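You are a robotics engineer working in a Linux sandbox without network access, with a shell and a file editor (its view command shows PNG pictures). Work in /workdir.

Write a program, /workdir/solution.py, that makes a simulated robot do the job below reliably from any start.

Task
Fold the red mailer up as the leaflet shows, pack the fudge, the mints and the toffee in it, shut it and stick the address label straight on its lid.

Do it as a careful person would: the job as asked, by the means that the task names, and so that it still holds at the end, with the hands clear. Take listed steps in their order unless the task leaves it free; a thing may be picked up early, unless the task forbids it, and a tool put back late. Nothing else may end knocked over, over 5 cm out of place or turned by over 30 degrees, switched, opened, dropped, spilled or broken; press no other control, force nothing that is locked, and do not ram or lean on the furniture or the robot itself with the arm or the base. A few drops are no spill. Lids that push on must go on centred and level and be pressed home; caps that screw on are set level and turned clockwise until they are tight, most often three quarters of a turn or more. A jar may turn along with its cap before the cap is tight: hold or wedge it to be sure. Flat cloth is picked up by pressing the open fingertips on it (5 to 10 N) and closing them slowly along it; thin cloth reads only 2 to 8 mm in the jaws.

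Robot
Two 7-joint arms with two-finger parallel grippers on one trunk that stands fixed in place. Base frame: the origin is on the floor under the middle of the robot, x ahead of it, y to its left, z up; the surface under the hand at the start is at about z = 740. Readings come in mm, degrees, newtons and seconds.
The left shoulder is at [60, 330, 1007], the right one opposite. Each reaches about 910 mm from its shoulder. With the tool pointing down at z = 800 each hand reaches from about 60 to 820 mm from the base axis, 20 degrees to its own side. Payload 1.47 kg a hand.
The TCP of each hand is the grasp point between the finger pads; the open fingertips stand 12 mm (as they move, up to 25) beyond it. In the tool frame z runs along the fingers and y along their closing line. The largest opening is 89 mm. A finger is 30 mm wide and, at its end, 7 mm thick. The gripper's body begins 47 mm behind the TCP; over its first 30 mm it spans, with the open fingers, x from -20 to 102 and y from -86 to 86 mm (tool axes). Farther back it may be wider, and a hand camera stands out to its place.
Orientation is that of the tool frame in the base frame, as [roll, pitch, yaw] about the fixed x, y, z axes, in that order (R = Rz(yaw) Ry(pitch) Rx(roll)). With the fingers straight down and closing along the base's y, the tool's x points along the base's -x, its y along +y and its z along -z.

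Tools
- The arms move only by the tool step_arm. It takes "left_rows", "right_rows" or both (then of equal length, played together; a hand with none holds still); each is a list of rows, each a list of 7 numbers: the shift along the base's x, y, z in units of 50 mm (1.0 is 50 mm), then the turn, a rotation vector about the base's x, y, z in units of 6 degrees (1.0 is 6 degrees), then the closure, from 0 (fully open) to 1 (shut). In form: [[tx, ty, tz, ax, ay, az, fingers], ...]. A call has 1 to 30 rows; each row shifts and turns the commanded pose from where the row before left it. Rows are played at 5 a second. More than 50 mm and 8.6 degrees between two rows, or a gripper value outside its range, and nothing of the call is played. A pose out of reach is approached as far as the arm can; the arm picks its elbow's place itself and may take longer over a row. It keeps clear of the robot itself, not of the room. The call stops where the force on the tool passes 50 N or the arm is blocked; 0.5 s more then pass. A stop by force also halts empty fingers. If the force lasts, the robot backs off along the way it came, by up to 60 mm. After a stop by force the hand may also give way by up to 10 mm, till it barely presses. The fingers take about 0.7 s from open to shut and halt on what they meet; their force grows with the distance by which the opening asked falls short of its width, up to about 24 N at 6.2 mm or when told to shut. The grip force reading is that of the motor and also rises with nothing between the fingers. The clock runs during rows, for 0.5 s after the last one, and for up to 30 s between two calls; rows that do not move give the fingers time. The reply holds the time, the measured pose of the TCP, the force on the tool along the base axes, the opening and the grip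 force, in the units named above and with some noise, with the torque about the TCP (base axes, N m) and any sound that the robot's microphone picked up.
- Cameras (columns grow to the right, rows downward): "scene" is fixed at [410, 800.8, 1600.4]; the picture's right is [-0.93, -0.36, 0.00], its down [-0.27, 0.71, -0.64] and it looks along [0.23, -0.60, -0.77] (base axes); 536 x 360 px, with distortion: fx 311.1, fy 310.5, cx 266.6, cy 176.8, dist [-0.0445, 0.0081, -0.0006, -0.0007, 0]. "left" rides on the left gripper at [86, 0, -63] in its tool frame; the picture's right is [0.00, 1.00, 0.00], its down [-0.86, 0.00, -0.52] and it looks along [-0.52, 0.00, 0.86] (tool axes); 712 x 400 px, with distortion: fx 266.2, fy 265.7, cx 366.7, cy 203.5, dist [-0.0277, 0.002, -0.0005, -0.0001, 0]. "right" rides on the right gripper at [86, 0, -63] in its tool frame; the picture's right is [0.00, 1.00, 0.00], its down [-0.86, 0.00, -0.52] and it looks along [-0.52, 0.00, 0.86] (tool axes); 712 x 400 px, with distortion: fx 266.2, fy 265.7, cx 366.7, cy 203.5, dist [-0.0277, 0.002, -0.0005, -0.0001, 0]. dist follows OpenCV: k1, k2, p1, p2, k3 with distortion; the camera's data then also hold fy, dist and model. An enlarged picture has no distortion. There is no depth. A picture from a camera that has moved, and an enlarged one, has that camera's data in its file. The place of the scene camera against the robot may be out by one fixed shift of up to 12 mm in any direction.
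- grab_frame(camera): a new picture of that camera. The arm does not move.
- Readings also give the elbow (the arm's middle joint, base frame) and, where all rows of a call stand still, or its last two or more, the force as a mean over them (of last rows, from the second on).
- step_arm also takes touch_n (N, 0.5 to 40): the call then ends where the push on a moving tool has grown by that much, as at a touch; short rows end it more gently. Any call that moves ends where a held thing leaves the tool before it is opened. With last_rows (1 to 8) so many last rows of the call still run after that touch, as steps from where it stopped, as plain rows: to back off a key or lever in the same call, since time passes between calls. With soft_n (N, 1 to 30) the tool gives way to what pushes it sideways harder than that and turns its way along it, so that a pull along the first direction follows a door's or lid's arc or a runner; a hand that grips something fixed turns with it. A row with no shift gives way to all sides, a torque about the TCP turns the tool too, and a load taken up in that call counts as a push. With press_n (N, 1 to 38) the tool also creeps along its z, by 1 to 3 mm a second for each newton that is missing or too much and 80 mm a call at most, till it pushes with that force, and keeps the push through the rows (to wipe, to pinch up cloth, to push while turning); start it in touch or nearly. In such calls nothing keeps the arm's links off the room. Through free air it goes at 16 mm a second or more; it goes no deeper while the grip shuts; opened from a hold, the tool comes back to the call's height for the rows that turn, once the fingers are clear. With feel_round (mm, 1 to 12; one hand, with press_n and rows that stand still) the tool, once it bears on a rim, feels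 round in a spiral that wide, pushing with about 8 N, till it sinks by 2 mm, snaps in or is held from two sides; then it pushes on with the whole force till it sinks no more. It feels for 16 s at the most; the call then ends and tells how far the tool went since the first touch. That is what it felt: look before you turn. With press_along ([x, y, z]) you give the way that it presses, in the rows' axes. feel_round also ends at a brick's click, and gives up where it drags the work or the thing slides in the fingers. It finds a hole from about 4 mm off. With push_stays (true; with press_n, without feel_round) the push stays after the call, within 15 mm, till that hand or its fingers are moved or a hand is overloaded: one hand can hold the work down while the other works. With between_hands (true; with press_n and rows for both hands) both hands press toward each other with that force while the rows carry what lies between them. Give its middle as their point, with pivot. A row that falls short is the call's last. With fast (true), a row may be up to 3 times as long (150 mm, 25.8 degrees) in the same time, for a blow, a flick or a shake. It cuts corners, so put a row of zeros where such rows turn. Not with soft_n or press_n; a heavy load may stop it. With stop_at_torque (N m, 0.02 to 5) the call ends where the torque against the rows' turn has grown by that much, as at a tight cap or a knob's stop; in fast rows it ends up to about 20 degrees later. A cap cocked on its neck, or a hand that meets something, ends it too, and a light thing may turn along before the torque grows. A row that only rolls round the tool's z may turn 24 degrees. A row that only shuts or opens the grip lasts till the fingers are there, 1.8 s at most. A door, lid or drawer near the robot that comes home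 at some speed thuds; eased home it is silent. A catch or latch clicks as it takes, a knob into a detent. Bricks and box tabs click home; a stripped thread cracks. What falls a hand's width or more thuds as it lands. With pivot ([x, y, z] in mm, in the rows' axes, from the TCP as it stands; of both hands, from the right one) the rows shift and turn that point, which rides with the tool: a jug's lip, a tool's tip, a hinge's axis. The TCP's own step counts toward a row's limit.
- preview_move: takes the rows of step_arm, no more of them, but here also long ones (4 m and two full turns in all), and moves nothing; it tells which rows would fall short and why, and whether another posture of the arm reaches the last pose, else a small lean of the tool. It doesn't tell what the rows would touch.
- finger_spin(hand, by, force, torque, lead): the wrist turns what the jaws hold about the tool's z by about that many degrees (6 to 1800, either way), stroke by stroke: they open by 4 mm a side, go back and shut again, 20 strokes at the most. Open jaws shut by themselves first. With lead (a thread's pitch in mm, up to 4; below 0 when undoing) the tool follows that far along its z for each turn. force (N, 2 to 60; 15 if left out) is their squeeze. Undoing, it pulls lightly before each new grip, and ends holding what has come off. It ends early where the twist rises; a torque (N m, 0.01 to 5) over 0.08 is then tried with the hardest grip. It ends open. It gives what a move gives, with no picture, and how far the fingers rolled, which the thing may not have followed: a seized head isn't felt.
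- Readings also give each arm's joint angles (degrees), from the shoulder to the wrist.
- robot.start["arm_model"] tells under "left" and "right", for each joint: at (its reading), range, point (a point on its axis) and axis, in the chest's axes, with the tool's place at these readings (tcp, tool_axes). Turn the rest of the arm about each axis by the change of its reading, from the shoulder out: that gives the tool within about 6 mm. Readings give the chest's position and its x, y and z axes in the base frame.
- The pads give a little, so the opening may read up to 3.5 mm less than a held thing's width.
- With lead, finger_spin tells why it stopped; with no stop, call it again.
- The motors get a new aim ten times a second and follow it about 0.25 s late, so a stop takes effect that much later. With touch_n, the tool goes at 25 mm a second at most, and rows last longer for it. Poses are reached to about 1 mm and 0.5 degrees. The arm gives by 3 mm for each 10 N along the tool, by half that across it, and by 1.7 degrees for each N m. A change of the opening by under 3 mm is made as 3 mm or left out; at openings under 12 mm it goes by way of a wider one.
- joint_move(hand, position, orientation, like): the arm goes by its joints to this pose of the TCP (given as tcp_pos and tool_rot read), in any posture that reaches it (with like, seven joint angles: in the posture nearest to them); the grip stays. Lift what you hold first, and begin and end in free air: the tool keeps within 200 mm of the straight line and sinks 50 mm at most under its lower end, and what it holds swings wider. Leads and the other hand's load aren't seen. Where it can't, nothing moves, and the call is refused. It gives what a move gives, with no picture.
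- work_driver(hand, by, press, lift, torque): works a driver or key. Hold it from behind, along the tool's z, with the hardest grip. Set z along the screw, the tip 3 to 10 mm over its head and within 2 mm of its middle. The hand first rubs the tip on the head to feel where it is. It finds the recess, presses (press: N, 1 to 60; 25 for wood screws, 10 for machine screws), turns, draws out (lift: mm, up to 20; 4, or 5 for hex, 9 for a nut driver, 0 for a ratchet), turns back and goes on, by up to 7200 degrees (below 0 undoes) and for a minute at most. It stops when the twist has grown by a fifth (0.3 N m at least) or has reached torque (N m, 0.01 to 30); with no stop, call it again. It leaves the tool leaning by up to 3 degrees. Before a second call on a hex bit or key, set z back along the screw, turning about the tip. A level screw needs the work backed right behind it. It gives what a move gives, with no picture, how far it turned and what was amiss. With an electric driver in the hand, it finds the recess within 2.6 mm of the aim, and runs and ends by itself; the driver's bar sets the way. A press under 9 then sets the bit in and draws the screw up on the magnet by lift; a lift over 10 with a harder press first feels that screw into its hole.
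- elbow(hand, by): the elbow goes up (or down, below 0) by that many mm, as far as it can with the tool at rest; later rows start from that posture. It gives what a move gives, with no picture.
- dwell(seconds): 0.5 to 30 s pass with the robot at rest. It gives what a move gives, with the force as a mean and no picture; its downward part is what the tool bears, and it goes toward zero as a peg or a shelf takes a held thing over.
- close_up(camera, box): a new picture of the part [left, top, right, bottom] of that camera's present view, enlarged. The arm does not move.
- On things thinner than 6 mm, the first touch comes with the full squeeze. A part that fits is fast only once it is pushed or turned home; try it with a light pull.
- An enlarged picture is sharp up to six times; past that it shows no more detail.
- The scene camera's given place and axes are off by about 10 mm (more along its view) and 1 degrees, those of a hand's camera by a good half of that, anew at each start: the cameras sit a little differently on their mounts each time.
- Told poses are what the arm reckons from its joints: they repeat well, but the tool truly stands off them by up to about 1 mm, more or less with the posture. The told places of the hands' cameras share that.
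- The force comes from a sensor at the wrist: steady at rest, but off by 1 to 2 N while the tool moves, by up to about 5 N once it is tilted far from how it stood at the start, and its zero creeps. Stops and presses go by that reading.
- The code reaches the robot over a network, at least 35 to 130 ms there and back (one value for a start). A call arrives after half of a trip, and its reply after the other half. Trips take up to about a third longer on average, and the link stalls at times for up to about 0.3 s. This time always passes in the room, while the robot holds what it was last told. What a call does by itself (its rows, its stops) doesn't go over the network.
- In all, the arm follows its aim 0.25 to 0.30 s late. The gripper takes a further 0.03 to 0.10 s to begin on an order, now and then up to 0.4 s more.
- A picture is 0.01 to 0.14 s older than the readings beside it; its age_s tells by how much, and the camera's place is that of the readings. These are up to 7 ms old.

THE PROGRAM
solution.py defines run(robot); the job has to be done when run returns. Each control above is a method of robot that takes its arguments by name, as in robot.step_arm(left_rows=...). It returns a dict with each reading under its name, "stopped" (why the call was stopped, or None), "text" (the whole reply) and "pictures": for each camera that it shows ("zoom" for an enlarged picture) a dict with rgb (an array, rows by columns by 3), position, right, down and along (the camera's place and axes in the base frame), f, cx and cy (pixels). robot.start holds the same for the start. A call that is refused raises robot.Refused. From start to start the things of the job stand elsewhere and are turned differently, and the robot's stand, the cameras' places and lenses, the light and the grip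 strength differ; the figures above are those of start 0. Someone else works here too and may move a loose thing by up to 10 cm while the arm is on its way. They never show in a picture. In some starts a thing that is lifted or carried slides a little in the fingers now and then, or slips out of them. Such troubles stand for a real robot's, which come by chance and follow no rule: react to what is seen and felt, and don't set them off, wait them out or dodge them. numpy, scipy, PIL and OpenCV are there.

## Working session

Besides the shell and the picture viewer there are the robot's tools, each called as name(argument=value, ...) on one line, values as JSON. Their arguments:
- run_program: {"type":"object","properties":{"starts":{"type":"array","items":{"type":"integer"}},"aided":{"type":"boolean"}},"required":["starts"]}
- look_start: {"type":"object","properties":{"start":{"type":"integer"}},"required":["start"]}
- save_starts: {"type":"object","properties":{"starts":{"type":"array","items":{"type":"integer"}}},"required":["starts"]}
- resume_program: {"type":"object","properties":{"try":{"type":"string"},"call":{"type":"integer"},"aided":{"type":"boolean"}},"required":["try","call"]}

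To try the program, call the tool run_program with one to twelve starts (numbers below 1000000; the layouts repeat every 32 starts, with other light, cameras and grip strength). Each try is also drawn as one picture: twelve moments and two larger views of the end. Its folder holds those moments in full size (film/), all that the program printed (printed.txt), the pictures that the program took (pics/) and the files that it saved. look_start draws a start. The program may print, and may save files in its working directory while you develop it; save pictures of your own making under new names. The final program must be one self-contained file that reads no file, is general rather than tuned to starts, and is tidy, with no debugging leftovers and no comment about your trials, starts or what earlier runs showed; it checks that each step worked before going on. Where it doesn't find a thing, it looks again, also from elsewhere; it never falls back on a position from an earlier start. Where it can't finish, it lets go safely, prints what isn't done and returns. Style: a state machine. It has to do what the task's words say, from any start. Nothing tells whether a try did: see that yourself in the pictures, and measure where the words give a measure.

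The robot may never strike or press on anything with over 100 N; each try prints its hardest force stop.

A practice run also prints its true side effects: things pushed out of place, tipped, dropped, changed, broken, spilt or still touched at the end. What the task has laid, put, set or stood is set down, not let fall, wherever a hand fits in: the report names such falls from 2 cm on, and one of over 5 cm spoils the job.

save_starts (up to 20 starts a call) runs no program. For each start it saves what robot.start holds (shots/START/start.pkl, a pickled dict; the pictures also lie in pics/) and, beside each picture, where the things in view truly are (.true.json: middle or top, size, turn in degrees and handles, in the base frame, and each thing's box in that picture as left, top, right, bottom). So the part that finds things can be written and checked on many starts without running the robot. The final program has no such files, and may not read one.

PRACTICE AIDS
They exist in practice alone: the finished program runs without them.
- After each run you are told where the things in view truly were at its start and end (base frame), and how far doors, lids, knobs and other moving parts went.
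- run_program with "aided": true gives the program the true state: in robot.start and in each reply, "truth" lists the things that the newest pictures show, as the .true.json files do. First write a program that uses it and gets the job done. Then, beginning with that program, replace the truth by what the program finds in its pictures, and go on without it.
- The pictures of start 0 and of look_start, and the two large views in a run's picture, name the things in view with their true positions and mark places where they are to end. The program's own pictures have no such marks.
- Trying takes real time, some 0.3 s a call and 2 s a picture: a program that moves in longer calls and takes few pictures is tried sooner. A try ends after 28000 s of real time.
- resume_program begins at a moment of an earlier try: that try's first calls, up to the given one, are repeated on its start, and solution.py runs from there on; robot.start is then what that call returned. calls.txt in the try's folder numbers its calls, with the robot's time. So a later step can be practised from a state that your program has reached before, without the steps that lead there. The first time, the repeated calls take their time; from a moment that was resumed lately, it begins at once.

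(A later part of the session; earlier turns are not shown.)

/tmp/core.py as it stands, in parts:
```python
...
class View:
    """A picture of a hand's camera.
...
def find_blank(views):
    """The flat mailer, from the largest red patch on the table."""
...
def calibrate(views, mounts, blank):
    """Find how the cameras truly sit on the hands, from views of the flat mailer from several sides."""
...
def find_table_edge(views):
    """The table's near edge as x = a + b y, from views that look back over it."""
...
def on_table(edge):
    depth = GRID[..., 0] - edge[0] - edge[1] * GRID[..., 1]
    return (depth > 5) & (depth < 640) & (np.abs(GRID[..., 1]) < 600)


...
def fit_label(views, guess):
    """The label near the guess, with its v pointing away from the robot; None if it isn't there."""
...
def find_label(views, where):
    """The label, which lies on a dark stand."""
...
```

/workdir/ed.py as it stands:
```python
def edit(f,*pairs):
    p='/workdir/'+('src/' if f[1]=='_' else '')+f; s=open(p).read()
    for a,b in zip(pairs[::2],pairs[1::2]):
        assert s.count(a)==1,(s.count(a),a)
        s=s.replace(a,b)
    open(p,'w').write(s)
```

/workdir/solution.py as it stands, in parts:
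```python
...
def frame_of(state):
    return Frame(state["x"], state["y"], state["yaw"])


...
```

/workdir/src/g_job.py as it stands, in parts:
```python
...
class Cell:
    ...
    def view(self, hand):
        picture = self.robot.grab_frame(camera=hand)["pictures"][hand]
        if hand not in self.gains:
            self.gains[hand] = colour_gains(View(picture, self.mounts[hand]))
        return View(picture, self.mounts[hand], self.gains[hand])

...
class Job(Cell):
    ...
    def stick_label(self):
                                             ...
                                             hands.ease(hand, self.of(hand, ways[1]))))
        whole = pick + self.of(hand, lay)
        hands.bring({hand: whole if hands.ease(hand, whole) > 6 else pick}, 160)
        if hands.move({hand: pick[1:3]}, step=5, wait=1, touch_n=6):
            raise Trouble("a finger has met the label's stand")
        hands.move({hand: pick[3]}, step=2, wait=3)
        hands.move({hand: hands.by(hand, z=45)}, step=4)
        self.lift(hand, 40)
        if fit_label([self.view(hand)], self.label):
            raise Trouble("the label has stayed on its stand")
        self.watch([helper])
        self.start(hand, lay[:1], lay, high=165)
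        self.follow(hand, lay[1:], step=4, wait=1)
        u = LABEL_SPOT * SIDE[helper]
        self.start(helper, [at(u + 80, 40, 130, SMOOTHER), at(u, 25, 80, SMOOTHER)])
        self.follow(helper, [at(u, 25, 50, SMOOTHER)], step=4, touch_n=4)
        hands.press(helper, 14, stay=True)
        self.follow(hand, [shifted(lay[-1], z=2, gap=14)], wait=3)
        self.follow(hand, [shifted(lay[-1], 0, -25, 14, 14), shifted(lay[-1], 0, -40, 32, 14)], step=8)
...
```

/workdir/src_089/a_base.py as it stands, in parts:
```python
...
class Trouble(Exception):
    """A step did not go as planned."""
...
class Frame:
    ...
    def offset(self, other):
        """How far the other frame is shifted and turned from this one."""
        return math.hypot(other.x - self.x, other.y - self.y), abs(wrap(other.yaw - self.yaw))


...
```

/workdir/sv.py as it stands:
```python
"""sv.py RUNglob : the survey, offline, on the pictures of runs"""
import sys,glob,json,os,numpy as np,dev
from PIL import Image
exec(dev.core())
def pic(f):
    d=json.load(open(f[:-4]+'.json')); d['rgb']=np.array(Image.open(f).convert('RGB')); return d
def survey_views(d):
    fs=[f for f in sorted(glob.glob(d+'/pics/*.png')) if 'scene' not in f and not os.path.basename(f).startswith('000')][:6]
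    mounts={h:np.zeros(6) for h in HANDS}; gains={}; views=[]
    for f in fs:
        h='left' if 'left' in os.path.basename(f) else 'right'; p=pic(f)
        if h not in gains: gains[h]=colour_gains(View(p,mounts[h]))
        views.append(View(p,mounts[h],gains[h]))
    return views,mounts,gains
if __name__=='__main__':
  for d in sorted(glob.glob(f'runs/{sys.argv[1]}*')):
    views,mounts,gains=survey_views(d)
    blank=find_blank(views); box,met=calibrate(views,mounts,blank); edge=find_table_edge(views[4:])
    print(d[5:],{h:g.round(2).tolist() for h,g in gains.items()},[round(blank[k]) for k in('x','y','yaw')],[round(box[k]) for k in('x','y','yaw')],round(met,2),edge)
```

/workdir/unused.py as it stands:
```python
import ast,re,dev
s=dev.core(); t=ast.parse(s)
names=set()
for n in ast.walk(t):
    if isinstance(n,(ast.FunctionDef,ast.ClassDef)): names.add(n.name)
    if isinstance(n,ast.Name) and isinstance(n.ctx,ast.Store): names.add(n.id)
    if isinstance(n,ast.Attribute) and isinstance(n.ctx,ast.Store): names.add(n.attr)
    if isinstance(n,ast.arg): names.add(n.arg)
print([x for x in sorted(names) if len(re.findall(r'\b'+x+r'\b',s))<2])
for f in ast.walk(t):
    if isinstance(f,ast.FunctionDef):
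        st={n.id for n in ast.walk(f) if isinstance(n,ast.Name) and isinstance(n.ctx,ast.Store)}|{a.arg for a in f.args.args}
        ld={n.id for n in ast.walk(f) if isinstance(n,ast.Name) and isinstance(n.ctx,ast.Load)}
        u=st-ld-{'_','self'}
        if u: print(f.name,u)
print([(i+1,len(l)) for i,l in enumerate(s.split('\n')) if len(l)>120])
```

```bash
cd /workdir && cat > t306.py <<'E'
from sv import *
import glob
d='runs/096_start306'
fs=sorted(glob.glob(d+'/pics/*.png'))
print([os.path.basename(f) for f in fs if 436<=int(os.path.basename(f)[:3])<=452])
views,mounts,gains=survey_views(d)
blank=find_blank(views); box,met=calibrate(views,mounts,blank); edge=find_table_edge(views[4:])
print(box['x'],box['y'],met,edge)
for f in fs:
    n=int(os.path.basename(f)[:3])
    if 440<=n<=450 and 'scene' not in f:
        h='left' if 'left' in os.path.basename(f) else 'right'
        v=View(pic(f),mounts[h],gains[h])
        s=find_label([v],on_table(edge))
        print(n,h,s)
        if s and n<450: lab=s
v=View(pic(d+'/pics/450_right.png'),mounts['right'],gains['right'])
print(lab, fit_label([v],lab))
E
PYTHONPATH=. python3 t306.py; grep -n "STAND\b\|LABEL_HEIGHT\|^LABEL\|def label_faces" src/*.py | cut -c1-200; grep -n "def label_faces" -A8 src/c_model.py; grep -n "def label_pick" -B8 -A22 src/e_paths.py
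```

```text
src/c_model.py:5:LABEL, LABEL_HEIGHT, STAND = (64, 92), 70.0, np.array([92, 104, 72])
src/c_model.py:80:def label_faces(state):
src/d_sight.py:284:    white = agreed(from_above(views, ["white"], LABEL_HEIGHT))
src/d_sight.py:288:    return fit_label(views, {"x": x, "y": y, "z": LABEL_HEIGHT, "yaw": -90})
src/e_paths.py:189:LABEL_TAKERS = [tool(camera, 0, -45) @ turn(y=swing) for swing in (0, 20, -15, 35, 50) for camera in (180, 0)]
src/e_paths.py:194:    fold = np.array([0, -15.3, LABEL_HEIGHT])
src/e_paths.py:196:    return [at(0, -75, 130, axes, 26), at(0, -65, LABEL_HEIGHT + 0.5, axes, 26),
src/e_paths.py:197:            at(0, -33, LABEL_HEIGHT + 0.5, axes, 26), Pose(pinch, axes, 0.0)]
src/g_job.py:46:            [block(self.label, STAND)] if self.label else [])
80:def label_faces(state):
81-    rim = outline([(LABEL[0] / 2, -LABEL[1] / 2), (LABEL[0] / 2, LABEL[1] / 2)])
82-    return [Face(frame_of(state).world(np.c_[rim, np.full(len(rim), state["z"])]), np.zeros(3))]
83-
84-
184-ON_LID = at(0, -55, 52, tool(0), 60)
185-LID_TOP, LABEL_SPOT = 59.5, 20.0
186-OVER_LABEL = at(0, -10, 190, tool(-90, 0, -20), OPEN)
187-SMOOTHER = tool(90, 25, 10)
188-# The jaws always slope by 45 degrees; the wrist may swing aside about their closing line to spare the elbow.
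189-LABEL_TAKERS = [tool(camera, 0, -45) @ turn(y=swing) for swing in (0, 20, -15, 35, 50) for camera in (180, 0)]
190-
191-
192:def label_pick(axes):
193-    """In the label's frame: the open jaws go round its free end and shut so that it bends at its first fold."""
194-    fold = np.array([0, -15.3, LABEL_HEIGHT])
195-    pinch = fold + 15 * np.array([0, -cosd(45), sind(45)])
196-    return [at(0, -75, 130, axes, 26), at(0, -65, LABEL_HEIGHT + 0.5, axes, 26),
197-            at(0, -33, LABEL_HEIGHT + 0.5, axes, 26), Pose(pinch, axes, 0.0)]
198-
199-
200-def label_lay(axes, side):
201-    """The hanging label meets the lid with its far end and is laid down towards the front."""
202-    return [at(LABEL_SPOT * side, v, LID_TOP + z, axes) for v, z in
203-            ((-7, 90), (-7, 64), (-13, 52), (-22, 38), (-29, 24), (-33, 14))]
204-
205-Traceback (most recent call last):
  File "/workdir/t306.py", line 1, in <module>
    from sv import *
  File "/workdir/sv.py", line 4, in <module>
    exec(dev.core())
    ~~~~^^^^^^^^^^^^
  File "<string>", line 11, in <module>
ModuleNotFoundError: No module named 'cv2'
```

```bash
cd /workdir && echo $PYTHONPATH; python3 t306.py
```

```text
['439_left.png', '440_right.png', '442_right.png', '450_right.png']
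519.5942879451252 41.59523367014471 0.9278455284552846 [3.8e+02 6.0e-03]
440 right {'x': np.float64(691.4586008466172), 'y': np.float64(-228.9404935536666), 'z': np.float64(69.78869696417203), 'yaw': np.float64(-74.46687192541306)}
442 right {'x': np.float64(693.602144573566), 'y': np.float64(-227.52996280572333), 'z': np.float64(69.8952040796229), 'yaw': np.float64(-74.68902068157114)}
450 right {'x': np.float64(725.9747134518876), 'y': np.float64(-290.5252272670793), 'z': np.float64(69.95763901488611), 'yaw': np.float64(-20.36293157961643)}
{'x': np.float64(693.602144573566), 'y': np.float64(-227.52996280572333), 'z': np.float64(69.8952040796229), 'yaw': np.float64(-74.68902068157114)} None
```

```bash
cd /workdir && cat > t306.py <<'E'
from sv import *
import glob
d='runs/096_start306'
fs=[f for f in sorted(glob.glob(d+'/pics/*.png')) if 'scene' not in f and not os.path.basename(f).startswith('000')]
print([os.path.basename(f) for f in fs[:24]])
_,_,gains=survey_views(d)
hand=lambda f:'left' if 'left' in os.path.basename(f) else 'right'
mounts={h:np.zeros(6) for h in HANDS}
views=[View(pic(f),mounts[hand(f)],gains[hand(f)]) for f in fs[10:20]]
blank=find_blank(views); box,met=calibrate(views,mounts,blank); edge=find_table_edge(views[4:])
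print(box['x'],box['y'],met,edge)
V=lambda n:View(pic(f'{d}/pics/{n}_right.png'),mounts['right'],gains['right'])
lab=find_label([V(442)],on_table(edge)); print(lab)
rng=np.random.default_rng(0)
print(fit_label([V(450)],lab))
for k in range(12):
    g={**lab,'x':lab['x']+rng.normal()*1.5,'y':lab['y']+rng.normal()*1.5,'yaw':lab['yaw']+rng.normal()}
    s=fit_label([V(450)],g)
    print(s and {k:round(float(v),1) for k,v in s.items()})
E
python3 t306.py
```

```text
['002_left.png', '003_right.png', '006_left.png', '007_right.png', '009_left.png', '010_right.png', '019_left.png', '020_right.png', '023_left.png', '024_right.png', '030_left.png', '031_right.png', '033_left.png', '034_right.png', '037_left.png', '038_right.png', '041_left.png', '042_right.png', '048_left.png', '049_right.png', '052_left.png', '063_left.png', '066_left.png', '067_right.png']
519.5469898096813 41.50386787181023 0.9447310243183493 [3.78e+02 2.00e-03]
{'x': np.float64(693.4718970770756), 'y': np.float64(-227.52418637494137), 'z': np.float64(69.72266831512725), 'yaw': np.float64(-74.62560705908665)}
{'x': np.float64(726.7855110914131), 'y': np.float64(-290.70515808447306), 'z': np.float64(69.54968049265672), 'yaw': np.float64(-21.09654058882205)}
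{'x': 728.6, 'y': -285.7, 'z': 69.4, 'yaw': -20.0}
{'x': 728.6, 'y': -285.7, 'z': 69.5, 'yaw': -20.1}
{'x': 728.2, 'y': -286.8, 'z': 69.4, 'yaw': -19.9}
None
{'x': 727.1, 'y': -290.9, 'z': 69.6, 'yaw': -21.8}
{'x': 726.7, 'y': -290.6, 'z': 69.6, 'yaw': -21.0}
{'x': 724.5, 'y': -296.3, 'z': 69.5, 'yaw': -20.4}
{'x': 724.9, 'y': -295.4, 'z': 69.5, 'yaw': -22.3}
{'x': 728.5, 'y': -286.2, 'z': 69.1, 'yaw': -21.4}
{'x': 726.8, 'y': -290.6, 'z': 69.6, 'yaw': -21.0}
{'x': 727.4, 'y': -291.0, 'z': 69.4, 'yaw': -22.1}
None
```

```bash
cd /workdir && grep -n "def offset" -A6 src/a_base.py && cat > e97.py <<'E'
from ed import edit
edit('g_job.py','''        if fit_label([self.view(hand)], self.label):
            raise Trouble("the label has stayed on its stand")
''','''        left_behind = fit_label([self.view(hand)], self.label)
        if left_behind and stand.offset(frame_of(left_behind))[0] < 15:
            raise Trouble("the label has stayed on its stand")
''')
E
python3 e97.py && sed -n 683,690p src/g_job.py && python3 unused.py; python3 build.py most=12; timeout 400 python3 dry.py 3 | tail -5; python3 build.py final; cp solution.py final_097.py; diff final_096.py final_097.py
```

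```text
133:    def offset(self, other):
134-        """How far the other frame is shifted and turned from this one."""
135-        return math.hypot(other.x - self.x, other.y - self.y), abs(wrap(other.yaw - self.yaw))
136-
137-
138-ROOM = Frame(0, 0, -90)
139-
        hands.move({hand: hands.by(hand, z=45)}, step=4)
        self.lift(hand, 40)
        left_behind = fit_label([self.view(hand)], self.label)
        if left_behind and stand.offset(frame_of(left_behind))[0] < 15:
            raise Trouble("the label has stayed on its stand")
        self.watch([helper])
        self.start(hand, lay[:1], lay, high=165)
        self.follow(hand, lay[1:], step=4, wait=1)
['__call__']
[]
The mailer is packed, shut and labelled.
3 calls 254 clock 692 reposes 22 B 513 40 {'pack:rroom': 3} 11s
1787c1787,1788
<         if fit_label([self.view(hand)], self.label):
---
>         left_behind = fit_label([self.view(hand)], self.label)
>         if left_behind and stand.offset(frame_of(left_behind))[0] < 15:
```

```bash
cd /workdir && ls runs | sed 's/.*start//' | sort -n | uniq | tr '\n' ' '; echo; ls shots | sort -n | tr '\n' ' '
```

```text
0 1 2 3 4 5 6 7 8 9 10 11 12 13 14 15 16 17 18 21 22 24 26 28 29 30 32 35 39 40 43 48 49 50 51 52 53 54 55 56 57 59 61 63 80 86 88 112 129 130 133 136 139 143 147 150 154 158 161 162 164 166 169 170 172 173 174 188 192 195 199 207 208 209 210 212 213 215 219 223 224 225 227 229 231 235 238 241 244 248 251 254 258 260 262 264 265 266 268 269 271 272 274 275 277 278 279 281 282 284 285 287 288 291 295 306 400 414 417 422 424 428 438 442 454 467 475 478 
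0 1 2 3 4 5 6 7 8 9 10 11 12 13 14 15 16 17 18 19 20 21 22 23 24 25 26 27 28 29 30 31 400 401 402 403 404 405 406 407 408 409 410 411 412 413 414 415 416 417 418 419 420 421 422 423 424 425 426 427 428 429 430 431 432 433 434 435 436 437 438 439 440 441 442 443 444 445 446 447 448 449 450 451 452 453 454 455 456 457 458 459 460 461 462 463 464 465 466 467 468 469 470 471 472 473 474 475 476 477 478 479 
```

run_program(starts=[306,321,322,324,325,326,328,329,331,333,338,339])

```text
start 306: the program ran to its end; ended at 1013 s after 433 calls; force stops 1, the hardest at 50 N; side effects: none; picture: runs/097_start306/film.png
truly, at the start (base frame, mm): red mailer middle [520.0, 41.0, 741.0], turned -116.0 degrees; fudge middle [670.0, 250.0, 749.0], turned -27.0 degrees; red mailer inside top [523.0, 40.0, 743.0], turned -116.0 degrees; mints middle [476.0, 449.0, 749.0], turned 121.0 degrees; toffee middle [629.0, -434.0, 749.0], turned -47.0 degrees; address label middle [695.0, -229.0, 810.0], turned -74.0 degrees; red mailer right inner wall middle [435.0, -136.0, 741.0], turned to 0.0 degrees (shut 90.0, open 0.0); red mailer right wall top middle [449.0, -107.0, 741.0], turned to 0.0 degrees (shut 90.0, open 0.0); red mailer right back ear middle [543.0, -110.0, 741.0], turned to 0.0 degrees (shut 90.0, open 0.0); red mailer right outer wall middle [463.0, -78.0, 741.0], turned to -0.0 degrees (shut 90.0, open 0.0); red mailer left front ear middle [496.0, 192.0, 741.0], turned to -0.0 degrees (shut 90.0, open 0.0); red mailer right lid wing middle [629.0, -137.0, 741.0], turned to 0.0 degrees (shut 90.0, open 0.0); red mailer right front ear middle [387.0, -35.0, 741.0], turned to -0.0 degrees (shut 90.0, open 0.0); red mailer front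 wall middle [441.0, 79.0, 741.0], turned to 0.0 degrees (shut 90.0, open 0.0); label stand middle [704.0, -227.0, 775.0], turned -74.0 degrees; red mailer left outer wall middle [577.0, 161.0, 741.0], turned to -0.0 degrees (shut 90.0, open 0.0)
truly, at the end (base frame, mm): address label middle [457.0, -65.0, 799.0], turned -94.0 degrees; red mailer right wall top middle [451.0, -143.0, 800.0], turned to 88.8 degrees (shut 90.0, open 0.0); red mailer right outer wall middle [451.0, -146.0, 771.0], turned to 89.5 degrees (shut 90.0, open 0.0); red mailer right lid wing middle [452.0, -134.0, 776.0], turned to 89.9 degrees (shut 90.0, open 0.0); red mailer right inner wall middle [452.0, -139.0, 771.0], turned to 90.5 degrees (shut 90.0, open 0.0); red mailer left wall top middle [466.0, 57.0, 800.0], turned to 89.2 degrees (shut 90.0, open 0.0); red mailer lid middle [459.0, -43.0, 797.0], turned to 91.5 degrees (shut 90.0, open 0.0); red mailer left outer wall middle [466.0, 61.0, 771.0], turned to 89.5 degrees (shut 90.0, open 0.0); red mailer left lid wing middle [465.0, 48.0, 776.0], turned to 94.2 degrees (shut 90.0, open 0.0); red mailer left inner wall middle [465.0, 54.0, 771.0], turned to 90.1 degrees (shut 90.0, open 0.0); red mailer front wall middle [399.0, -38.0, 770.0], turned to 89.4 degrees (shut 90.0, open 0.0); red mailer tuck flap middle [403.0, -39.0, 769.0], turned to 88.0 degrees (shut 90.0, open 0.0); red mailer back wall middle [517.0, -47.0, 771.0], turned to 90.8 degrees (shut 90.0, open 0.0); label stand middle [704.0, -227.0, 775.0], turned -74.0 degrees
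truly, parts that move: red mailer right inner wall turns from 90 (shut) to 0 (open) degrees: 0 at the start, 0 to 109.5 on the way, 90.5 at the end; red mailer right wall top turns from 90 (shut) to 0 (open) degrees: 0 at the start, 0 to 97.3 on the way, 88.8 at the end; red mailer right back ear turns from 90 (shut) to 0 (open) degrees: 0 at the start, -50.7 to 168 on the way, 89.5 at the end; red mailer right outer wall turns from 90 (shut) to 0 (open) degrees: -0 at the start, -0 to 90.4 on the way, 89.5 at the end; red mailer left front ear turns from 90 (shut) to 0 (open) degrees: -0 at the start, -75.8 to 172 on the way, 89.5 at the end; red mailer right lid wing turns from 90 (shut) to 0 (open) degrees: 0 at the start, 0 to 172 on the way, 89.9 at the end; red mailer right front ear turns from 90 (shut) to 0 (open) degrees: -0 at the start, -75.8 to 172 on the way, 89.5 at the end; red mailer front wall turns from 90 (shut) to 0 (open) degrees: 0 at the start, -4.6 to 160.5 on the way, 89.4 at the end
survey: a sweet or the label isn't to be seen
place_blank: an arm was stopped: stopped in row 6 (left hand): the force on the tool passed its limit at 50 N (the readings are from after the stop); the commanded pose is now the measured one
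pack: the fingers haven't got the mints
The mailer is packed, shut and labelled.

start 321: the program ran to its end; ended at 903 s after 397 calls; force stops 0; side effects: none; picture: runs/097_start321/film.png
truly, at the start (base frame, mm): red mailer middle [462.0, -129.0, 741.0], turned -127.0 degrees; fudge middle [385.0, 335.0, 749.0], turned -103.0 degrees; red mailer inside top [466.0, -132.0, 743.0], turned -127.0 degrees; mints middle [342.0, 212.0, 749.0], turned -90.0 degrees; toffee middle [461.0, -408.0, 749.0], turned 131.0 degrees; address label middle [575.0, -445.0, 810.0], turned -104.0 degrees; label stand middle [584.0, -447.0, 775.0], turned -104.0 degrees; red mailer right lid wing middle [535.0, -326.0, 741.0], turned to 0.0 degrees (shut 90.0, open 0.0); red mailer right back ear middle [456.0, -282.0, 741.0], turned to 0.0 degrees (shut 90.0, open 0.0); red mailer left front ear middle [469.0, 23.0, 741.0], turned to -0.0 degrees (shut 90.0, open 0.0); red mailer front wall middle [392.0, -77.0, 741.0], turned to 0.0 degrees (shut 90.0, open 0.0); red mailer right inner wall middle [344.0, -287.0, 741.0], turned to 0.0 degrees (shut 90.0, open 0.0); red mailer right wall top middle [363.0, -261.0, 741.0], turned to 0.0 degrees (shut 90.0, open 0.0); red mailer lid middle [602.0, -234.0, 741.0], turned to -0.0 degrees (shut 90.0, open 0.0); red mailer tuck flap middle [668.0, -284.0, 741.0], turned to -0.0 degrees (shut 90.0, open 0.0); red mailer left outer wall middle [542.0, -23.0, 741.0], turned to -0.0 degrees (shut 90.0, open 0.0)
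truly, at the end (base frame, mm): address label middle [342.0, -33.0, 799.0], turned -88.0 degrees; red mailer right wall top middle [341.0, -114.0, 800.0], turned to 88.6 degrees (shut 90.0, open 0.0); red mailer left wall top middle [335.0, 86.0, 800.0], turned to 90.2 degrees (shut 90.0, open 0.0); mailer leaflet middle [636.0, 348.0, 873.0], turned -110.0 degrees; red mailer right outer wall middle [341.0, -117.0, 771.0], turned to 89.5 degrees (shut 90.0, open 0.0); red mailer right lid wing middle [341.0, -106.0, 776.0], turned to 89.9 degrees (shut 90.0, open 0.0); red mailer right inner wall middle [341.0, -110.0, 771.0], turned to 90.7 degrees (shut 90.0, open 0.0); red mailer left outer wall middle [334.0, 90.0, 771.0], turned to 89.5 degrees (shut 90.0, open 0.0); red mailer left lid wing middle [335.0, 78.0, 776.0], turned to 90.1 degrees (shut 90.0, open 0.0); red mailer left inner wall middle [335.0, 82.0, 771.0], turned to 89.1 degrees (shut 90.0, open 0.0); red mailer lid middle [339.0, -14.0, 797.0], turned to 91.5 degrees (shut 90.0, open 0.0); label stand middle [584.0, -447.0, 775.0], turned -104.0 degrees; red mailer back wall middle [396.0, -12.0, 771.0], turned to 90.8 degrees (shut 90.0, open 0.0); red mailer front wall middle [279.0, -16.0, 770.0], turned to 89.4 degrees (shut 90.0, open 0.0)
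truly, parts that move: red mailer right lid wing turns from 90 (shut) to 0 (open) degrees: 0 at the start, 0 to 172 on the way, 89.9 at the end; red mailer right back ear turns from 90 (shut) to 0 (open) degrees: 0 at the start, -38.1 to 166.9 on the way, 89.5 at the end; red mailer left front ear turns from 90 (shut) to 0 (open) degrees: -0 at the start, -75.7 to 172 on the way, 89.5 at the end; red mailer front wall turns from 90 (shut) to 0 (open) degrees: 0 at the start, -4.7 to 160.5 on the way, 89.4 at the end; red mailer right inner wall turns from 90 (shut) to 0 (open) degrees: 0 at the start, 0 to 110.2 on the way, 90.7 at the end; red mailer right wall top turns from 90 (shut) to 0 (open) degrees: 0 at the start, 0 to 94.3 on the way, 88.6 at the end; red mailer lid turns from 90 (shut) to 0 (open) degrees: -0 at the start, -0.4 to 91.5 on the way, 91.5 at the end; red mailer tuck flap turns from 90 (shut) to 0 (open) degrees: -0 at the start, -1.2 to 99.4 on the way, 88 at the end
pack: the fingers don't get round the fudge
The mailer is packed, shut and labelled.

start 322: the program ran to its end; ended at 850 s after 364 calls; force stops 0; side effects: none; picture: runs/097_start322/film.png
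truly, at the start (base frame, mm): red mailer middle [487.0, -31.0, 741.0], turned -88.0 degrees; fudge middle [689.0, 143.0, 749.0], turned 165.0 degrees; red mailer inside top [491.0, -31.0, 743.0], turned -88.0 degrees; mints middle [512.0, 328.0, 749.0], turned -133.0 degrees; toffee middle [421.0, -529.0, 749.0], turned -149.0 degrees; address label middle [547.0, -385.0, 810.0], turned -67.0 degrees; red mailer left wall top middle [482.0, 134.0, 741.0], turned to 0.0 degrees (shut 90.0, open 0.0); red mailer left outer wall middle [483.0, 102.0, 741.0], turned to -0.0 degrees (shut 90.0, open 0.0); red mailer left inner wall middle [481.0, 166.0, 741.0], turned to 0.0 degrees (shut 90.0, open 0.0); red mailer left front ear middle [396.0, 92.0, 741.0], turned to -0.0 degrees (shut 90.0, open 0.0); red mailer right inner wall middle [493.0, -227.0, 741.0], turned to 0.0 degrees (shut 90.0, open 0.0); label stand middle [555.0, -381.0, 775.0], turned -67.0 degrees; red mailer right wall top middle [492.0, -196.0, 741.0], turned to 0.0 degrees (shut 90.0, open 0.0); red mailer left back ear middle [570.0, 98.0, 741.0], turned to 0.0 degrees (shut 90.0, open 0.0); red mailer right outer wall middle [491.0, -163.0, 741.0], turned to -0.0 degrees (shut 90.0, open 0.0); red mailer right back ear middle [577.0, -154.0, 741.0], turned to 0.0 degrees (shut 90.0, open 0.0)
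truly, at the end (base frame, mm): address label middle [429.0, -15.0, 800.0], turned -89.0 degrees; red mailer left wall top middle [424.0, 101.0, 800.0], turned to 83.8 degrees (shut 90.0, open 0.0); red mailer right wall top middle [427.0, -99.0, 800.0], turned to 89.6 degrees (shut 90.0, open 0.0); red mailer right outer wall middle [427.0, -102.0, 771.0], turned to 89.5 degrees (shut 90.0, open 0.0); red mailer left outer wall middle [424.0, 105.0, 771.0], turned to 89.5 degrees (shut 90.0, open 0.0); red mailer right lid wing middle [427.0, -91.0, 776.0], turned to 90.4 degrees (shut 90.0, open 0.0); red mailer left lid wing middle [425.0, 93.0, 776.0], turned to 90.2 degrees (shut 90.0, open 0.0); red mailer left inner wall middle [425.0, 97.0, 772.0], turned to 95.4 degrees (shut 90.0, open 0.0); red mailer right inner wall middle [427.0, -95.0, 771.0], turned to 89.7 degrees (shut 90.0, open 0.0); label stand middle [555.0, -381.0, 775.0], turned -67.0 degrees; red mailer lid middle [426.0, 1.0, 797.0], turned to 91.5 degrees (shut 90.0, open 0.0); red mailer front wall middle [366.0, 0.0, 770.0], turned to 89.4 degrees (shut 90.0, open 0.0); red mailer back wall middle [484.0, 2.0, 771.0], turned to 90.8 degrees (shut 90.0, open 0.0)
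truly, parts that move: red mailer left wall top turns from 90 (shut) to 0 (open) degrees: 0 at the start, 0 to 95.4 on the way, 83.8 at the end; red mailer left outer wall turns from 90 (shut) to 0 (open) degrees: -0 at the start, -0 to 90.4 on the way, 89.5 at the end; red mailer left inner wall turns from 90 (shut) to 0 (open) degrees: 0 at the start, 0 to 110.1 on the way, 95.4 at the end; red mailer left front ear turns from 90 (shut) to 0 (open) degrees: -0 at the start, -74.6 to 172 on the way, 89.5 at the end; red mailer right inner wall turns from 90 (shut) to 0 (open) degrees: 0 at the start, 0 to 109.2 on the way, 89.7 at the end; red mailer right wall top turns from 90 (shut) to 0 (open) degrees: 0 at the start, -0.5 to 98.1 on the way, 89.6 at the end; red mailer left back ear turns from 90 (shut) to 0 (open) degrees: 0 at the start, -49.1 to 166.9 on the way, 89.5 at the end; red mailer right outer wall turns from 90 (shut) to 0 (open) degrees: -0 at the start, -0.1 to 90.4 on the way, 89.5 at the end
The mailer is packed, shut and labelled.

start 324: the program ran to its end; ended at 981 s after 429 calls; force stops 0; side effects: none; picture: runs/097_start324/film.png
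truly, at the start (base frame, mm): red mailer middle [411.0, -45.0, 741.0], turned -61.0 degrees; fudge middle [419.0, 270.0, 749.0], turned -141.0 degrees; red mailer inside top [414.0, -43.0, 743.0], turned -61.0 degrees; mints middle [574.0, 265.0, 749.0], turned -159.0 degrees; toffee middle [344.0, -304.0, 749.0], turned -110.0 degrees; address label middle [680.0, -353.0, 810.0], turned -82.0 degrees; red mailer left back ear middle [427.0, 107.0, 741.0], turned to 0.0 degrees (shut 90.0, open 0.0); red mailer left lid wing middle [511.0, 139.0, 741.0], turned to 0.0 degrees (shut 90.0, open 0.0); red mailer left outer wall middle [347.0, 72.0, 741.0], turned to -0.0 degrees (shut 90.0, open 0.0); red mailer back wall middle [488.0, -3.0, 741.0], turned to -0.0 degrees (shut 90.0, open 0.0); red mailer left wall top middle [332.0, 100.0, 741.0], turned to 0.0 degrees (shut 90.0, open 0.0); red mailer lid middle [564.0, 39.0, 741.0], turned to -0.0 degrees (shut 90.0, open 0.0); red mailer left inner wall middle [317.0, 128.0, 741.0], turned to 0.0 degrees (shut 90.0, open 0.0); red mailer right front ear middle [395.0, -197.0, 741.0], turned to -0.0 degrees (shut 90.0, open 0.0); red mailer right outer wall middle [474.0, -161.0, 741.0], turned to -0.0 degrees (shut 90.0, open 0.0); red mailer right wall top middle [489.0, -190.0, 741.0], turned to 0.0 degrees (shut 90.0, open 0.0)
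truly, at the end (base frame, mm): address label middle [429.0, -22.0, 799.0], turned -87.0 degrees; red mailer right wall top middle [432.0, -101.0, 800.0], turned to 89.6 degrees (shut 90.0, open 0.0); red mailer left wall top middle [420.0, 99.0, 800.0], turned to 88.1 degrees (shut 90.0, open 0.0); red mailer right outer wall middle [432.0, -104.0, 771.0], turned to 89.5 degrees (shut 90.0, open 0.0); red mailer left outer wall middle [420.0, 103.0, 771.0], turned to 89.5 degrees (shut 90.0, open 0.0); red mailer right lid wing middle [432.0, -93.0, 776.0], turned to 89.6 degrees (shut 90.0, open 0.0); red mailer right inner wall middle [432.0, -97.0, 771.0], turned to 89.7 degrees (shut 90.0, open 0.0); red mailer left inner wall middle [421.0, 95.0, 771.0], turned to 91.2 degrees (shut 90.0, open 0.0); red mailer lid middle [427.0, -1.0, 797.0], turned to 91.5 degrees (shut 90.0, open 0.0); red mailer front wall middle [367.0, -4.0, 770.0], turned to 89.4 degrees (shut 90.0, open 0.0); red mailer back wall middle [485.0, 3.0, 771.0], turned to 90.8 degrees (shut 90.0, open 0.0); label stand middle [689.0, -351.0, 775.0], turned -82.0 degrees; mailer leaflet middle [768.0, 280.0, 873.0], turned -86.0 degrees
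truly, parts that move: red mailer left back ear turns from 90 (shut) to 0 (open) degrees: 0 at the start, -39 to 170.5 on the way, 89.5 at the end; red mailer left lid wing turns from 90 (shut) to 0 (open) degrees: 0 at the start, 0 to 172 on the way, 99 at the end; red mailer left outer wall turns from 90 (shut) to 0 (open) degrees: -0 at the start, -0 to 90.5 on the way, 89.5 at the end; red mailer back wall turns from 90 (shut) to 0 (open) degrees: -0 at the start, -0.8 to 152.7 on the way, 90.8 at the end; red mailer left wall top turns from 90 (shut) to 0 (open) degrees: 0 at the start, -0.5 to 88.7 on the way, 88.1 at the end; red mailer lid turns from 90 (shut) to 0 (open) degrees: -0 at the start, -0.4 to 91.5 on the way, 91.5 at the end; red mailer left inner wall turns from 90 (shut) to 0 (open) degrees: 0 at the start, 0 to 108.5 on the way, 91.2 at the end; red mailer right front ear turns from 90 (shut) to 0 (open) degrees: -0 at the start, -76.8 to 172 on the way, 89.5 at the end
pack: the fingers haven't got the toffee
The mailer is packed, shut and labelled.

start 325: the program ran to its end; ended at 813 s after 359 calls; force stops 0; side effects: none; picture: runs/097_start325/film.png
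truly, at the start (base frame, mm): red mailer middle [547.0, -63.0, 741.0], turned -86.0 degrees; fudge middle [487.0, 246.0, 749.0], turned 78.0 degrees; red mailer inside top [551.0, -63.0, 743.0], turned -86.0 degrees; mints middle [707.0, 182.0, 749.0], turned 173.0 degrees; toffee middle [523.0, -378.0, 749.0], turned -128.0 degrees; address label middle [690.0, -278.0, 810.0], turned -83.0 degrees; red mailer left front ear middle [452.0, 56.0, 741.0], turned to -0.0 degrees (shut 90.0, open 0.0); red mailer left inner wall middle [534.0, 133.0, 741.0], turned to 0.0 degrees (shut 90.0, open 0.0); red mailer left wall top middle [536.0, 101.0, 741.0], turned to 0.0 degrees (shut 90.0, open 0.0); red mailer left outer wall middle [538.0, 69.0, 741.0], turned to -0.0 degrees (shut 90.0, open 0.0); red mailer left back ear middle [625.0, 68.0, 741.0], turned to 0.0 degrees (shut 90.0, open 0.0); red mailer front wall middle [460.0, -69.0, 741.0], turned to 0.0 degrees (shut 90.0, open 0.0); red mailer right front ear middle [470.0, -195.0, 741.0], turned to -0.0 degrees (shut 90.0, open 0.0); red mailer right wall top middle [559.0, -228.0, 741.0], turned to 0.0 degrees (shut 90.0, open 0.0); red mailer right outer wall middle [557.0, -196.0, 741.0], turned to -0.0 degrees (shut 90.0, open 0.0); red mailer back wall middle [635.0, -57.0, 741.0], turned to -0.0 degrees (shut 90.0, open 0.0)
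truly, at the end (base frame, mm): address label middle [458.0, -9.0, 799.0], turned -92.0 degrees; red mailer left wall top middle [456.0, 110.0, 799.0], turned to 91.6 degrees (shut 90.0, open 0.0); red mailer right wall top middle [450.0, -90.0, 799.0], turned to 90.5 degrees (shut 90.0, open 0.0); red mailer left outer wall middle [456.0, 113.0, 771.0], turned to 89.5 degrees (shut 90.0, open 0.0); red mailer left lid wing middle [456.0, 102.0, 776.0], turned to 90.1 degrees (shut 90.0, open 0.0); red mailer left inner wall middle [455.0, 106.0, 771.0], turned to 87.7 degrees (shut 90.0, open 0.0); red mailer right outer wall middle [449.0, -94.0, 771.0], turned to 89.5 degrees (shut 90.0, open 0.0); red mailer right lid wing middle [450.0, -82.0, 776.0], turned to 90.0 degrees (shut 90.0, open 0.0); red mailer right inner wall middle [450.0, -87.0, 771.0], turned to 88.8 degrees (shut 90.0, open 0.0); red mailer lid middle [453.0, 10.0, 797.0], turned to 91.5 degrees (shut 90.0, open 0.0); red mailer front wall middle [393.0, 12.0, 770.0], turned to 89.4 degrees (shut 90.0, open 0.0); red mailer back wall middle [511.0, 8.0, 771.0], turned to 90.8 degrees (shut 90.0, open 0.0); label stand middle [699.0, -277.0, 775.0], turned -83.0 degrees
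truly, parts that move: red mailer left front ear turns from 90 (shut) to 0 (open) degrees: -0 at the start, -75.7 to 172 on the way, 89.5 at the end; red mailer left inner wall turns from 90 (shut) to 0 (open) degrees: 0 at the start, 0 to 101 on the way, 87.7 at the end; red mailer left wall top turns from 90 (shut) to 0 (open) degrees: 0 at the start, -0.6 to 91.9 on the way, 91.6 at the end; red mailer left outer wall turns from 90 (shut) to 0 (open) degrees: -0 at the start, -0.1 to 90.5 on the way, 89.5 at the end; red mailer left back ear turns from 90 (shut) to 0 (open) degrees: 0 at the start, -44 to 169.3 on the way, 89.5 at the end; red mailer front wall turns from 90 (shut) to 0 (open) degrees: 0 at the start, -4.4 to 160.5 on the way, 89.4 at the end; red mailer right front ear turns from 90 (shut) to 0 (open) degrees: -0 at the start, -75.7 to 172 on the way, 89.5 at the end; red mailer right wall top turns from 90 (shut) to 0 (open) degrees: 0 at the start, 0 to 95.6 on the way, 90.5 at the end
The mailer is packed, shut and labelled.

start 326: the program ran to its end; ended at 841 s after 367 calls; force stops 0; side effects: none; picture: runs/097_start326/film.png
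truly, at the start (base frame, mm): red mailer middle [463.0, -13.0, 741.0], turned -87.0 degrees; fudge middle [530.0, 397.0, 749.0], turned 70.0 degrees; red mailer inside top [467.0, -13.0, 743.0], turned -87.0 degrees; mints middle [548.0, 286.0, 749.0], turned -75.0 degrees; toffee middle [424.0, -340.0, 749.0], turned -51.0 degrees; address label middle [585.0, -328.0, 810.0], turned -88.0 degrees; red mailer right wall top middle [471.0, -178.0, 741.0], turned to 0.0 degrees (shut 90.0, open 0.0); red mailer right outer wall middle [470.0, -146.0, 741.0], turned to -0.0 degrees (shut 90.0, open 0.0); red mailer right front ear middle [383.0, -144.0, 741.0], turned to -0.0 degrees (shut 90.0, open 0.0); red mailer right inner wall middle [473.0, -210.0, 741.0], turned to 0.0 degrees (shut 90.0, open 0.0); red mailer right back ear middle [556.0, -135.0, 741.0], turned to 0.0 degrees (shut 90.0, open 0.0); red mailer left inner wall middle [452.0, 183.0, 741.0], turned to 0.0 degrees (shut 90.0, open 0.0); red mailer front wall middle [375.0, -18.0, 741.0], turned to 0.0 degrees (shut 90.0, open 0.0); red mailer left wall top middle [454.0, 151.0, 741.0], turned to 0.0 degrees (shut 90.0, open 0.0); red mailer left outer wall middle [456.0, 119.0, 741.0], turned to -0.0 degrees (shut 90.0, open 0.0); red mailer left front ear middle [370.0, 108.0, 741.0], turned to -0.0 degrees (shut 90.0, open 0.0)
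truly, at the end (base frame, mm): address label middle [441.0, 11.0, 799.0], turned -87.0 degrees; red mailer left wall top middle [433.0, 131.0, 800.0], turned to 89.1 degrees (shut 90.0, open 0.0); red mailer left outer wall middle [433.0, 134.0, 771.0], turned to 89.5 degrees (shut 90.0, open 0.0); red mailer left lid wing middle [434.0, 122.0, 776.0], turned to 90.2 degrees (shut 90.0, open 0.0); red mailer left inner wall middle [433.0, 127.0, 771.0], turned to 90.1 degrees (shut 90.0, open 0.0); red mailer right wall top middle [444.0, -70.0, 800.0], turned to 89.3 degrees (shut 90.0, open 0.0); label stand middle [594.0, -328.0, 775.0], turned -88.0 degrees; red mailer right outer wall middle [444.0, -73.0, 771.0], turned to 89.5 degrees (shut 90.0, open 0.0); red mailer right lid wing middle [444.0, -61.0, 776.0], turned to 90.2 degrees (shut 90.0, open 0.0); red mailer right inner wall middle [443.0, -66.0, 771.0], turned to 90.0 degrees (shut 90.0, open 0.0); red mailer lid middle [439.0, 31.0, 797.0], turned to 91.5 degrees (shut 90.0, open 0.0); red mailer front wall middle [379.0, 27.0, 770.0], turned to 89.4 degrees (shut 90.0, open 0.0); red mailer tuck flap middle [382.0, 27.0, 769.0], turned to 88.0 degrees (shut 90.0, open 0.0); red mailer back wall middle [497.0, 34.0, 771.0], turned to 90.8 degrees (shut 90.0, open 0.0)
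truly, parts that move: red mailer right wall top turns from 90 (shut) to 0 (open) degrees: 0 at the start, 0 to 95 on the way, 89.3 at the end; red mailer right outer wall turns from 90 (shut) to 0 (open) degrees: -0 at the start, -0 to 90.4 on the way, 89.5 at the end; red mailer right front ear turns from 90 (shut) to 0 (open) degrees: -0 at the start, -76.2 to 172 on the way, 89.5 at the end; red mailer right inner wall turns from 90 (shut) to 0 (open) degrees: 0 at the start, 0 to 110 on the way, 90 at the end; red mailer right back ear turns from 90 (shut) to 0 (open) degrees: 0 at the start, -57.9 to 172 on the way, 89.5 at the end; red mailer left inner wall turns from 90 (shut) to 0 (open) degrees: 0 at the start, 0 to 103.9 on the way, 90.1 at the end; red mailer front wall turns from 90 (shut) to 0 (open) degrees: 0 at the start, -4.8 to 160.7 on the way, 89.4 at the end; red mailer left wall top turns from 90 (shut) to 0 (open) degrees: 0 at the start, -0.5 to 89.5 on the way, 89.1 at the end
The mailer is packed, shut and labelled.

start 328: the program ran to its end; ended at 835 s after 358 calls; force stops 0; side effects: none; picture: runs/097_start328/film.png
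truly, at the start (base frame, mm): red mailer middle [574.0, -50.0, 741.0], turned -90.0 degrees; fudge middle [543.0, 264.0, 749.0], turned -101.0 degrees; red mailer inside top [578.0, -50.0, 743.0], turned -90.0 degrees; mints middle [727.0, 363.0, 749.0], turned -54.0 degrees; toffee middle [529.0, -382.0, 749.0], turned -35.0 degrees; address label middle [757.0, -365.0, 810.0], turned -117.0 degrees; red mailer right inner wall middle [575.0, -246.0, 741.0], turned to 0.0 degrees (shut 90.0, open 0.0); red mailer right wall top middle [575.0, -214.0, 741.0], turned to 0.0 degrees (shut 90.0, open 0.0); red mailer right outer wall middle [574.0, -182.0, 741.0], turned to -0.0 degrees (shut 90.0, open 0.0); red mailer right front ear middle [488.0, -176.0, 741.0], turned to -0.0 degrees (shut 90.0, open 0.0); red mailer right back ear middle [661.0, -175.0, 741.0], turned to 0.0 degrees (shut 90.0, open 0.0); label stand middle [765.0, -369.0, 775.0], turned -117.0 degrees; red mailer left front ear middle [486.0, 76.0, 741.0], turned to -0.0 degrees (shut 90.0, open 0.0); red mailer left inner wall middle [572.0, 147.0, 741.0], turned to 0.0 degrees (shut 90.0, open 0.0); red mailer right lid wing middle [750.0, -162.0, 741.0], turned to 0.0 degrees (shut 90.0, open 0.0); red mailer left wall top middle [573.0, 115.0, 741.0], turned to 0.0 degrees (shut 90.0, open 0.0)
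truly, at the end (base frame, mm): address label middle [515.0, -22.0, 799.0], turned -93.0 degrees; red mailer right wall top middle [511.0, -103.0, 800.0], turned to 89.4 degrees (shut 90.0, open 0.0); red mailer left wall top middle [519.0, 97.0, 800.0], turned to 89.7 degrees (shut 90.0, open 0.0); red mailer right outer wall middle [510.0, -107.0, 771.0], turned to 89.5 degrees (shut 90.0, open 0.0); red mailer right lid wing middle [511.0, -95.0, 776.0], turned to 90.1 degrees (shut 90.0, open 0.0); red mailer right inner wall middle [511.0, -100.0, 771.0], turned to 89.8 degrees (shut 90.0, open 0.0); red mailer left outer wall middle [519.0, 100.0, 771.0], turned to 89.5 degrees (shut 90.0, open 0.0); red mailer left lid wing middle [519.0, 89.0, 776.0], turned to 90.0 degrees (shut 90.0, open 0.0); red mailer left inner wall middle [519.0, 93.0, 771.0], turned to 89.5 degrees (shut 90.0, open 0.0); red mailer lid middle [515.0, -3.0, 797.0], turned to 91.5 degrees (shut 90.0, open 0.0); red mailer front wall middle [455.0, -1.0, 770.0], turned to 89.4 degrees (shut 90.0, open 0.0); red mailer tuck flap middle [459.0, -1.0, 769.0], turned to 88.0 degrees (shut 90.0, open 0.0); red mailer back wall middle [573.0, -6.0, 771.0], turned to 90.8 degrees (shut 90.0, open 0.0)
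truly, parts that move: red mailer right inner wall turns from 90 (shut) to 0 (open) degrees: 0 at the start, -0.1 to 110.5 on the way, 89.8 at the end; red mailer right wall top turns from 90 (shut) to 0 (open) degrees: 0 at the start, -0.1 to 94.6 on the way, 89.4 at the end; red mailer right outer wall turns from 90 (shut) to 0 (open) degrees: -0 at the start, -0 to 90.4 on the way, 89.5 at the end; red mailer right front ear turns from 90 (shut) to 0 (open) degrees: -0 at the start, -74.4 to 172 on the way, 89.5 at the end; red mailer right back ear turns from 90 (shut) to 0 (open) degrees: 0 at the start, -47.8 to 169.3 on the way, 89.5 at the end; red mailer left front ear turns from 90 (shut) to 0 (open) degrees: -0 at the start, -74.4 to 172 on the way, 89.5 at the end; red mailer left inner wall turns from 90 (shut) to 0 (open) degrees: 0 at the start, 0 to 101.1 on the way, 89.5 at the end; red mailer right lid wing turns from 90 (shut) to 0 (open) degrees: 0 at the start, 0 to 172 on the way, 90.1 at the end
The mailer is packed, shut and labelled.

start 329: the program ran to its end; ended at 853 s after 381 calls; force stops 0; side effects: none; picture: runs/097_start329/film.png
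truly, at the start (base frame, mm): red mailer middle [508.0, 33.0, 741.0], turned -112.0 degrees; fudge middle [361.0, 284.0, 749.0], turned 75.0 degrees; red mailer inside top [512.0, 31.0, 743.0], turned -112.0 degrees; mints middle [463.0, 297.0, 749.0], turned -9.0 degrees; toffee middle [489.0, -313.0, 749.0], turned -100.0 degrees; address label middle [653.0, -246.0, 810.0], turned -120.0 degrees; red mailer left front ear middle [474.0, 182.0, 741.0], turned to -0.0 degrees (shut 90.0, open 0.0); red mailer left outer wall middle [557.0, 156.0, 741.0], turned to -0.0 degrees (shut 90.0, open 0.0); red mailer left wall top middle [569.0, 186.0, 741.0], turned to 0.0 degrees (shut 90.0, open 0.0); red mailer left inner wall middle [581.0, 215.0, 741.0], turned to 0.0 degrees (shut 90.0, open 0.0); red mailer front wall middle [427.0, 65.0, 741.0], turned to 0.0 degrees (shut 90.0, open 0.0); red mailer right inner wall middle [436.0, -150.0, 741.0], turned to 0.0 degrees (shut 90.0, open 0.0); red mailer left back ear middle [635.0, 118.0, 741.0], turned to 0.0 degrees (shut 90.0, open 0.0); red mailer right wall top middle [448.0, -121.0, 741.0], turned to 0.0 degrees (shut 90.0, open 0.0); red mailer right outer wall middle [460.0, -91.0, 741.0], turned to -0.0 degrees (shut 90.0, open 0.0); red mailer right back ear middle [543.0, -117.0, 741.0], turned to 0.0 degrees (shut 90.0, open 0.0)
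truly, at the end (base frame, mm): address label middle [405.0, -19.0, 799.0], turned -94.0 degrees; red mailer left wall top middle [411.0, 101.0, 799.0], turned to 90.5 degrees (shut 90.0, open 0.0); red mailer right wall top middle [398.0, -99.0, 799.0], turned to 91.3 degrees (shut 90.0, open 0.0); red mailer left outer wall middle [411.0, 105.0, 771.0], turned to 89.5 degrees (shut 90.0, open 0.0); red mailer right outer wall middle [398.0, -102.0, 771.0], turned to 89.5 degrees (shut 90.0, open 0.0); red mailer left lid wing middle [411.0, 91.0, 776.0], turned to 94.0 degrees (shut 90.0, open 0.0); red mailer left inner wall middle [410.0, 97.0, 771.0], turned to 88.8 degrees (shut 90.0, open 0.0); red mailer right lid wing middle [399.0, -91.0, 776.0], turned to 89.8 degrees (shut 90.0, open 0.0); red mailer right inner wall middle [398.0, -95.0, 771.0], turned to 88.0 degrees (shut 90.0, open 0.0); red mailer lid middle [405.0, 1.0, 797.0], turned to 91.5 degrees (shut 90.0, open 0.0); label stand middle [661.0, -251.0, 775.0], turned -120.0 degrees; red mailer front wall middle [345.0, 5.0, 770.0], turned to 89.4 degrees (shut 90.0, open 0.0); red mailer tuck flap middle [348.0, 5.0, 769.0], turned to 88.0 degrees (shut 90.0, open 0.0); red mailer back wall middle [463.0, -3.0, 771.0], turned to 90.8 degrees (shut 90.0, open 0.0)
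truly, parts that move: red mailer left front ear turns from 90 (shut) to 0 (open) degrees: -0 at the start, -76.6 to 172 on the way, 89.5 at the end; red mailer left outer wall turns from 90 (shut) to 0 (open) degrees: -0 at the start, -0 to 90.4 on the way, 89.5 at the end; red mailer left wall top turns from 90 (shut) to 0 (open) degrees: 0 at the start, 0 to 90.8 on the way, 90.5 at the end; red mailer left inner wall turns from 90 (shut) to 0 (open) degrees: 0 at the start, 0 to 99.9 on the way, 88.8 at the end; red mailer front wall turns from 90 (shut) to 0 (open) degrees: 0 at the start, -4.9 to 160.8 on the way, 89.4 at the end; red mailer right inner wall turns from 90 (shut) to 0 (open) degrees: 0 at the start, 0 to 98.3 on the way, 88 at the end; red mailer left back ear turns from 90 (shut) to 0 (open) degrees: 0 at the start, -51.8 to 168.5 on the way, 89.5 at the end; red mailer right wall top turns from 90 (shut) to 0 (open) degrees: 0 at the start, -0.6 to 94.9 on the way, 91.3 at the end
The mailer is packed, shut and labelled.

start 331: the program ran to its end; ended at 883 s after 399 calls; force stops 0; side effects: none; picture: runs/097_start331/film.png
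truly, at the start (base frame, mm): red mailer middle [562.0, -24.0, 741.0], turned -91.0 degrees; fudge middle [510.0, 252.0, 749.0], turned -123.0 degrees; red mailer inside top [566.0, -24.0, 743.0], turned -91.0 degrees; mints middle [743.0, 232.0, 749.0], turned -164.0 degrees; toffee middle [436.0, -294.0, 749.0], turned 50.0 degrees; address label middle [550.0, -373.0, 810.0], turned -75.0 degrees; red mailer right inner wall middle [560.0, -220.0, 741.0], turned to 0.0 degrees (shut 90.0, open 0.0); label stand middle [559.0, -370.0, 775.0], turned -75.0 degrees; red mailer right wall top middle [560.0, -188.0, 741.0], turned to 0.0 degrees (shut 90.0, open 0.0); red mailer right front ear middle [474.0, -149.0, 741.0], turned to -0.0 degrees (shut 90.0, open 0.0); red mailer right outer wall middle [561.0, -156.0, 741.0], turned to -0.0 degrees (shut 90.0, open 0.0); red mailer right back ear middle [647.0, -150.0, 741.0], turned to 0.0 degrees (shut 90.0, open 0.0); red mailer left front ear middle [476.0, 103.0, 741.0], turned to -0.0 degrees (shut 90.0, open 0.0); red mailer front wall middle [474.0, -23.0, 741.0], turned to 0.0 degrees (shut 90.0, open 0.0); red mailer left inner wall middle [564.0, 173.0, 741.0], turned to 0.0 degrees (shut 90.0, open 0.0); red mailer left wall top middle [563.0, 141.0, 741.0], turned to 0.0 degrees (shut 90.0, open 0.0)
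truly, at the end (base frame, mm): address label middle [476.0, 50.0, 799.0], turned -88.0 degrees; red mailer left wall top middle [470.0, 168.0, 800.0], turned to 88.1 degrees (shut 90.0, open 0.0); red mailer left lid wing middle [470.0, 160.0, 776.0], turned to 90.1 degrees (shut 90.0, open 0.0); red mailer left outer wall middle [470.0, 172.0, 771.0], turned to 89.5 degrees (shut 90.0, open 0.0); red mailer left inner wall middle [470.0, 164.0, 771.0], turned to 91.2 degrees (shut 90.0, open 0.0); red mailer lid middle [475.0, 68.0, 797.0], turned to 91.5 degrees (shut 90.0, open 0.0); label stand middle [559.0, -370.0, 775.0], turned -75.0 degrees; red mailer front wall middle [415.0, 66.0, 770.0], turned to 89.4 degrees (shut 90.0, open 0.0); red mailer tuck flap middle [418.0, 66.0, 769.0], turned to 88.0 degrees (shut 90.0, open 0.0); red mailer right wall top middle [478.0, -32.0, 800.0], turned to 89.9 degrees (shut 90.0, open 0.0); red mailer back wall middle [533.0, 71.0, 771.0], turned to 90.8 degrees (shut 90.0, open 0.0); red mailer right outer wall middle [479.0, -35.0, 771.0], turned to 89.5 degrees (shut 90.0, open 0.0); red mailer right lid wing middle [479.0, -24.0, 776.0], turned to 90.1 degrees (shut 90.0, open 0.0); red mailer right inner wall middle [478.0, -28.0, 771.0], turned to 89.4 degrees (shut 90.0, open 0.0)
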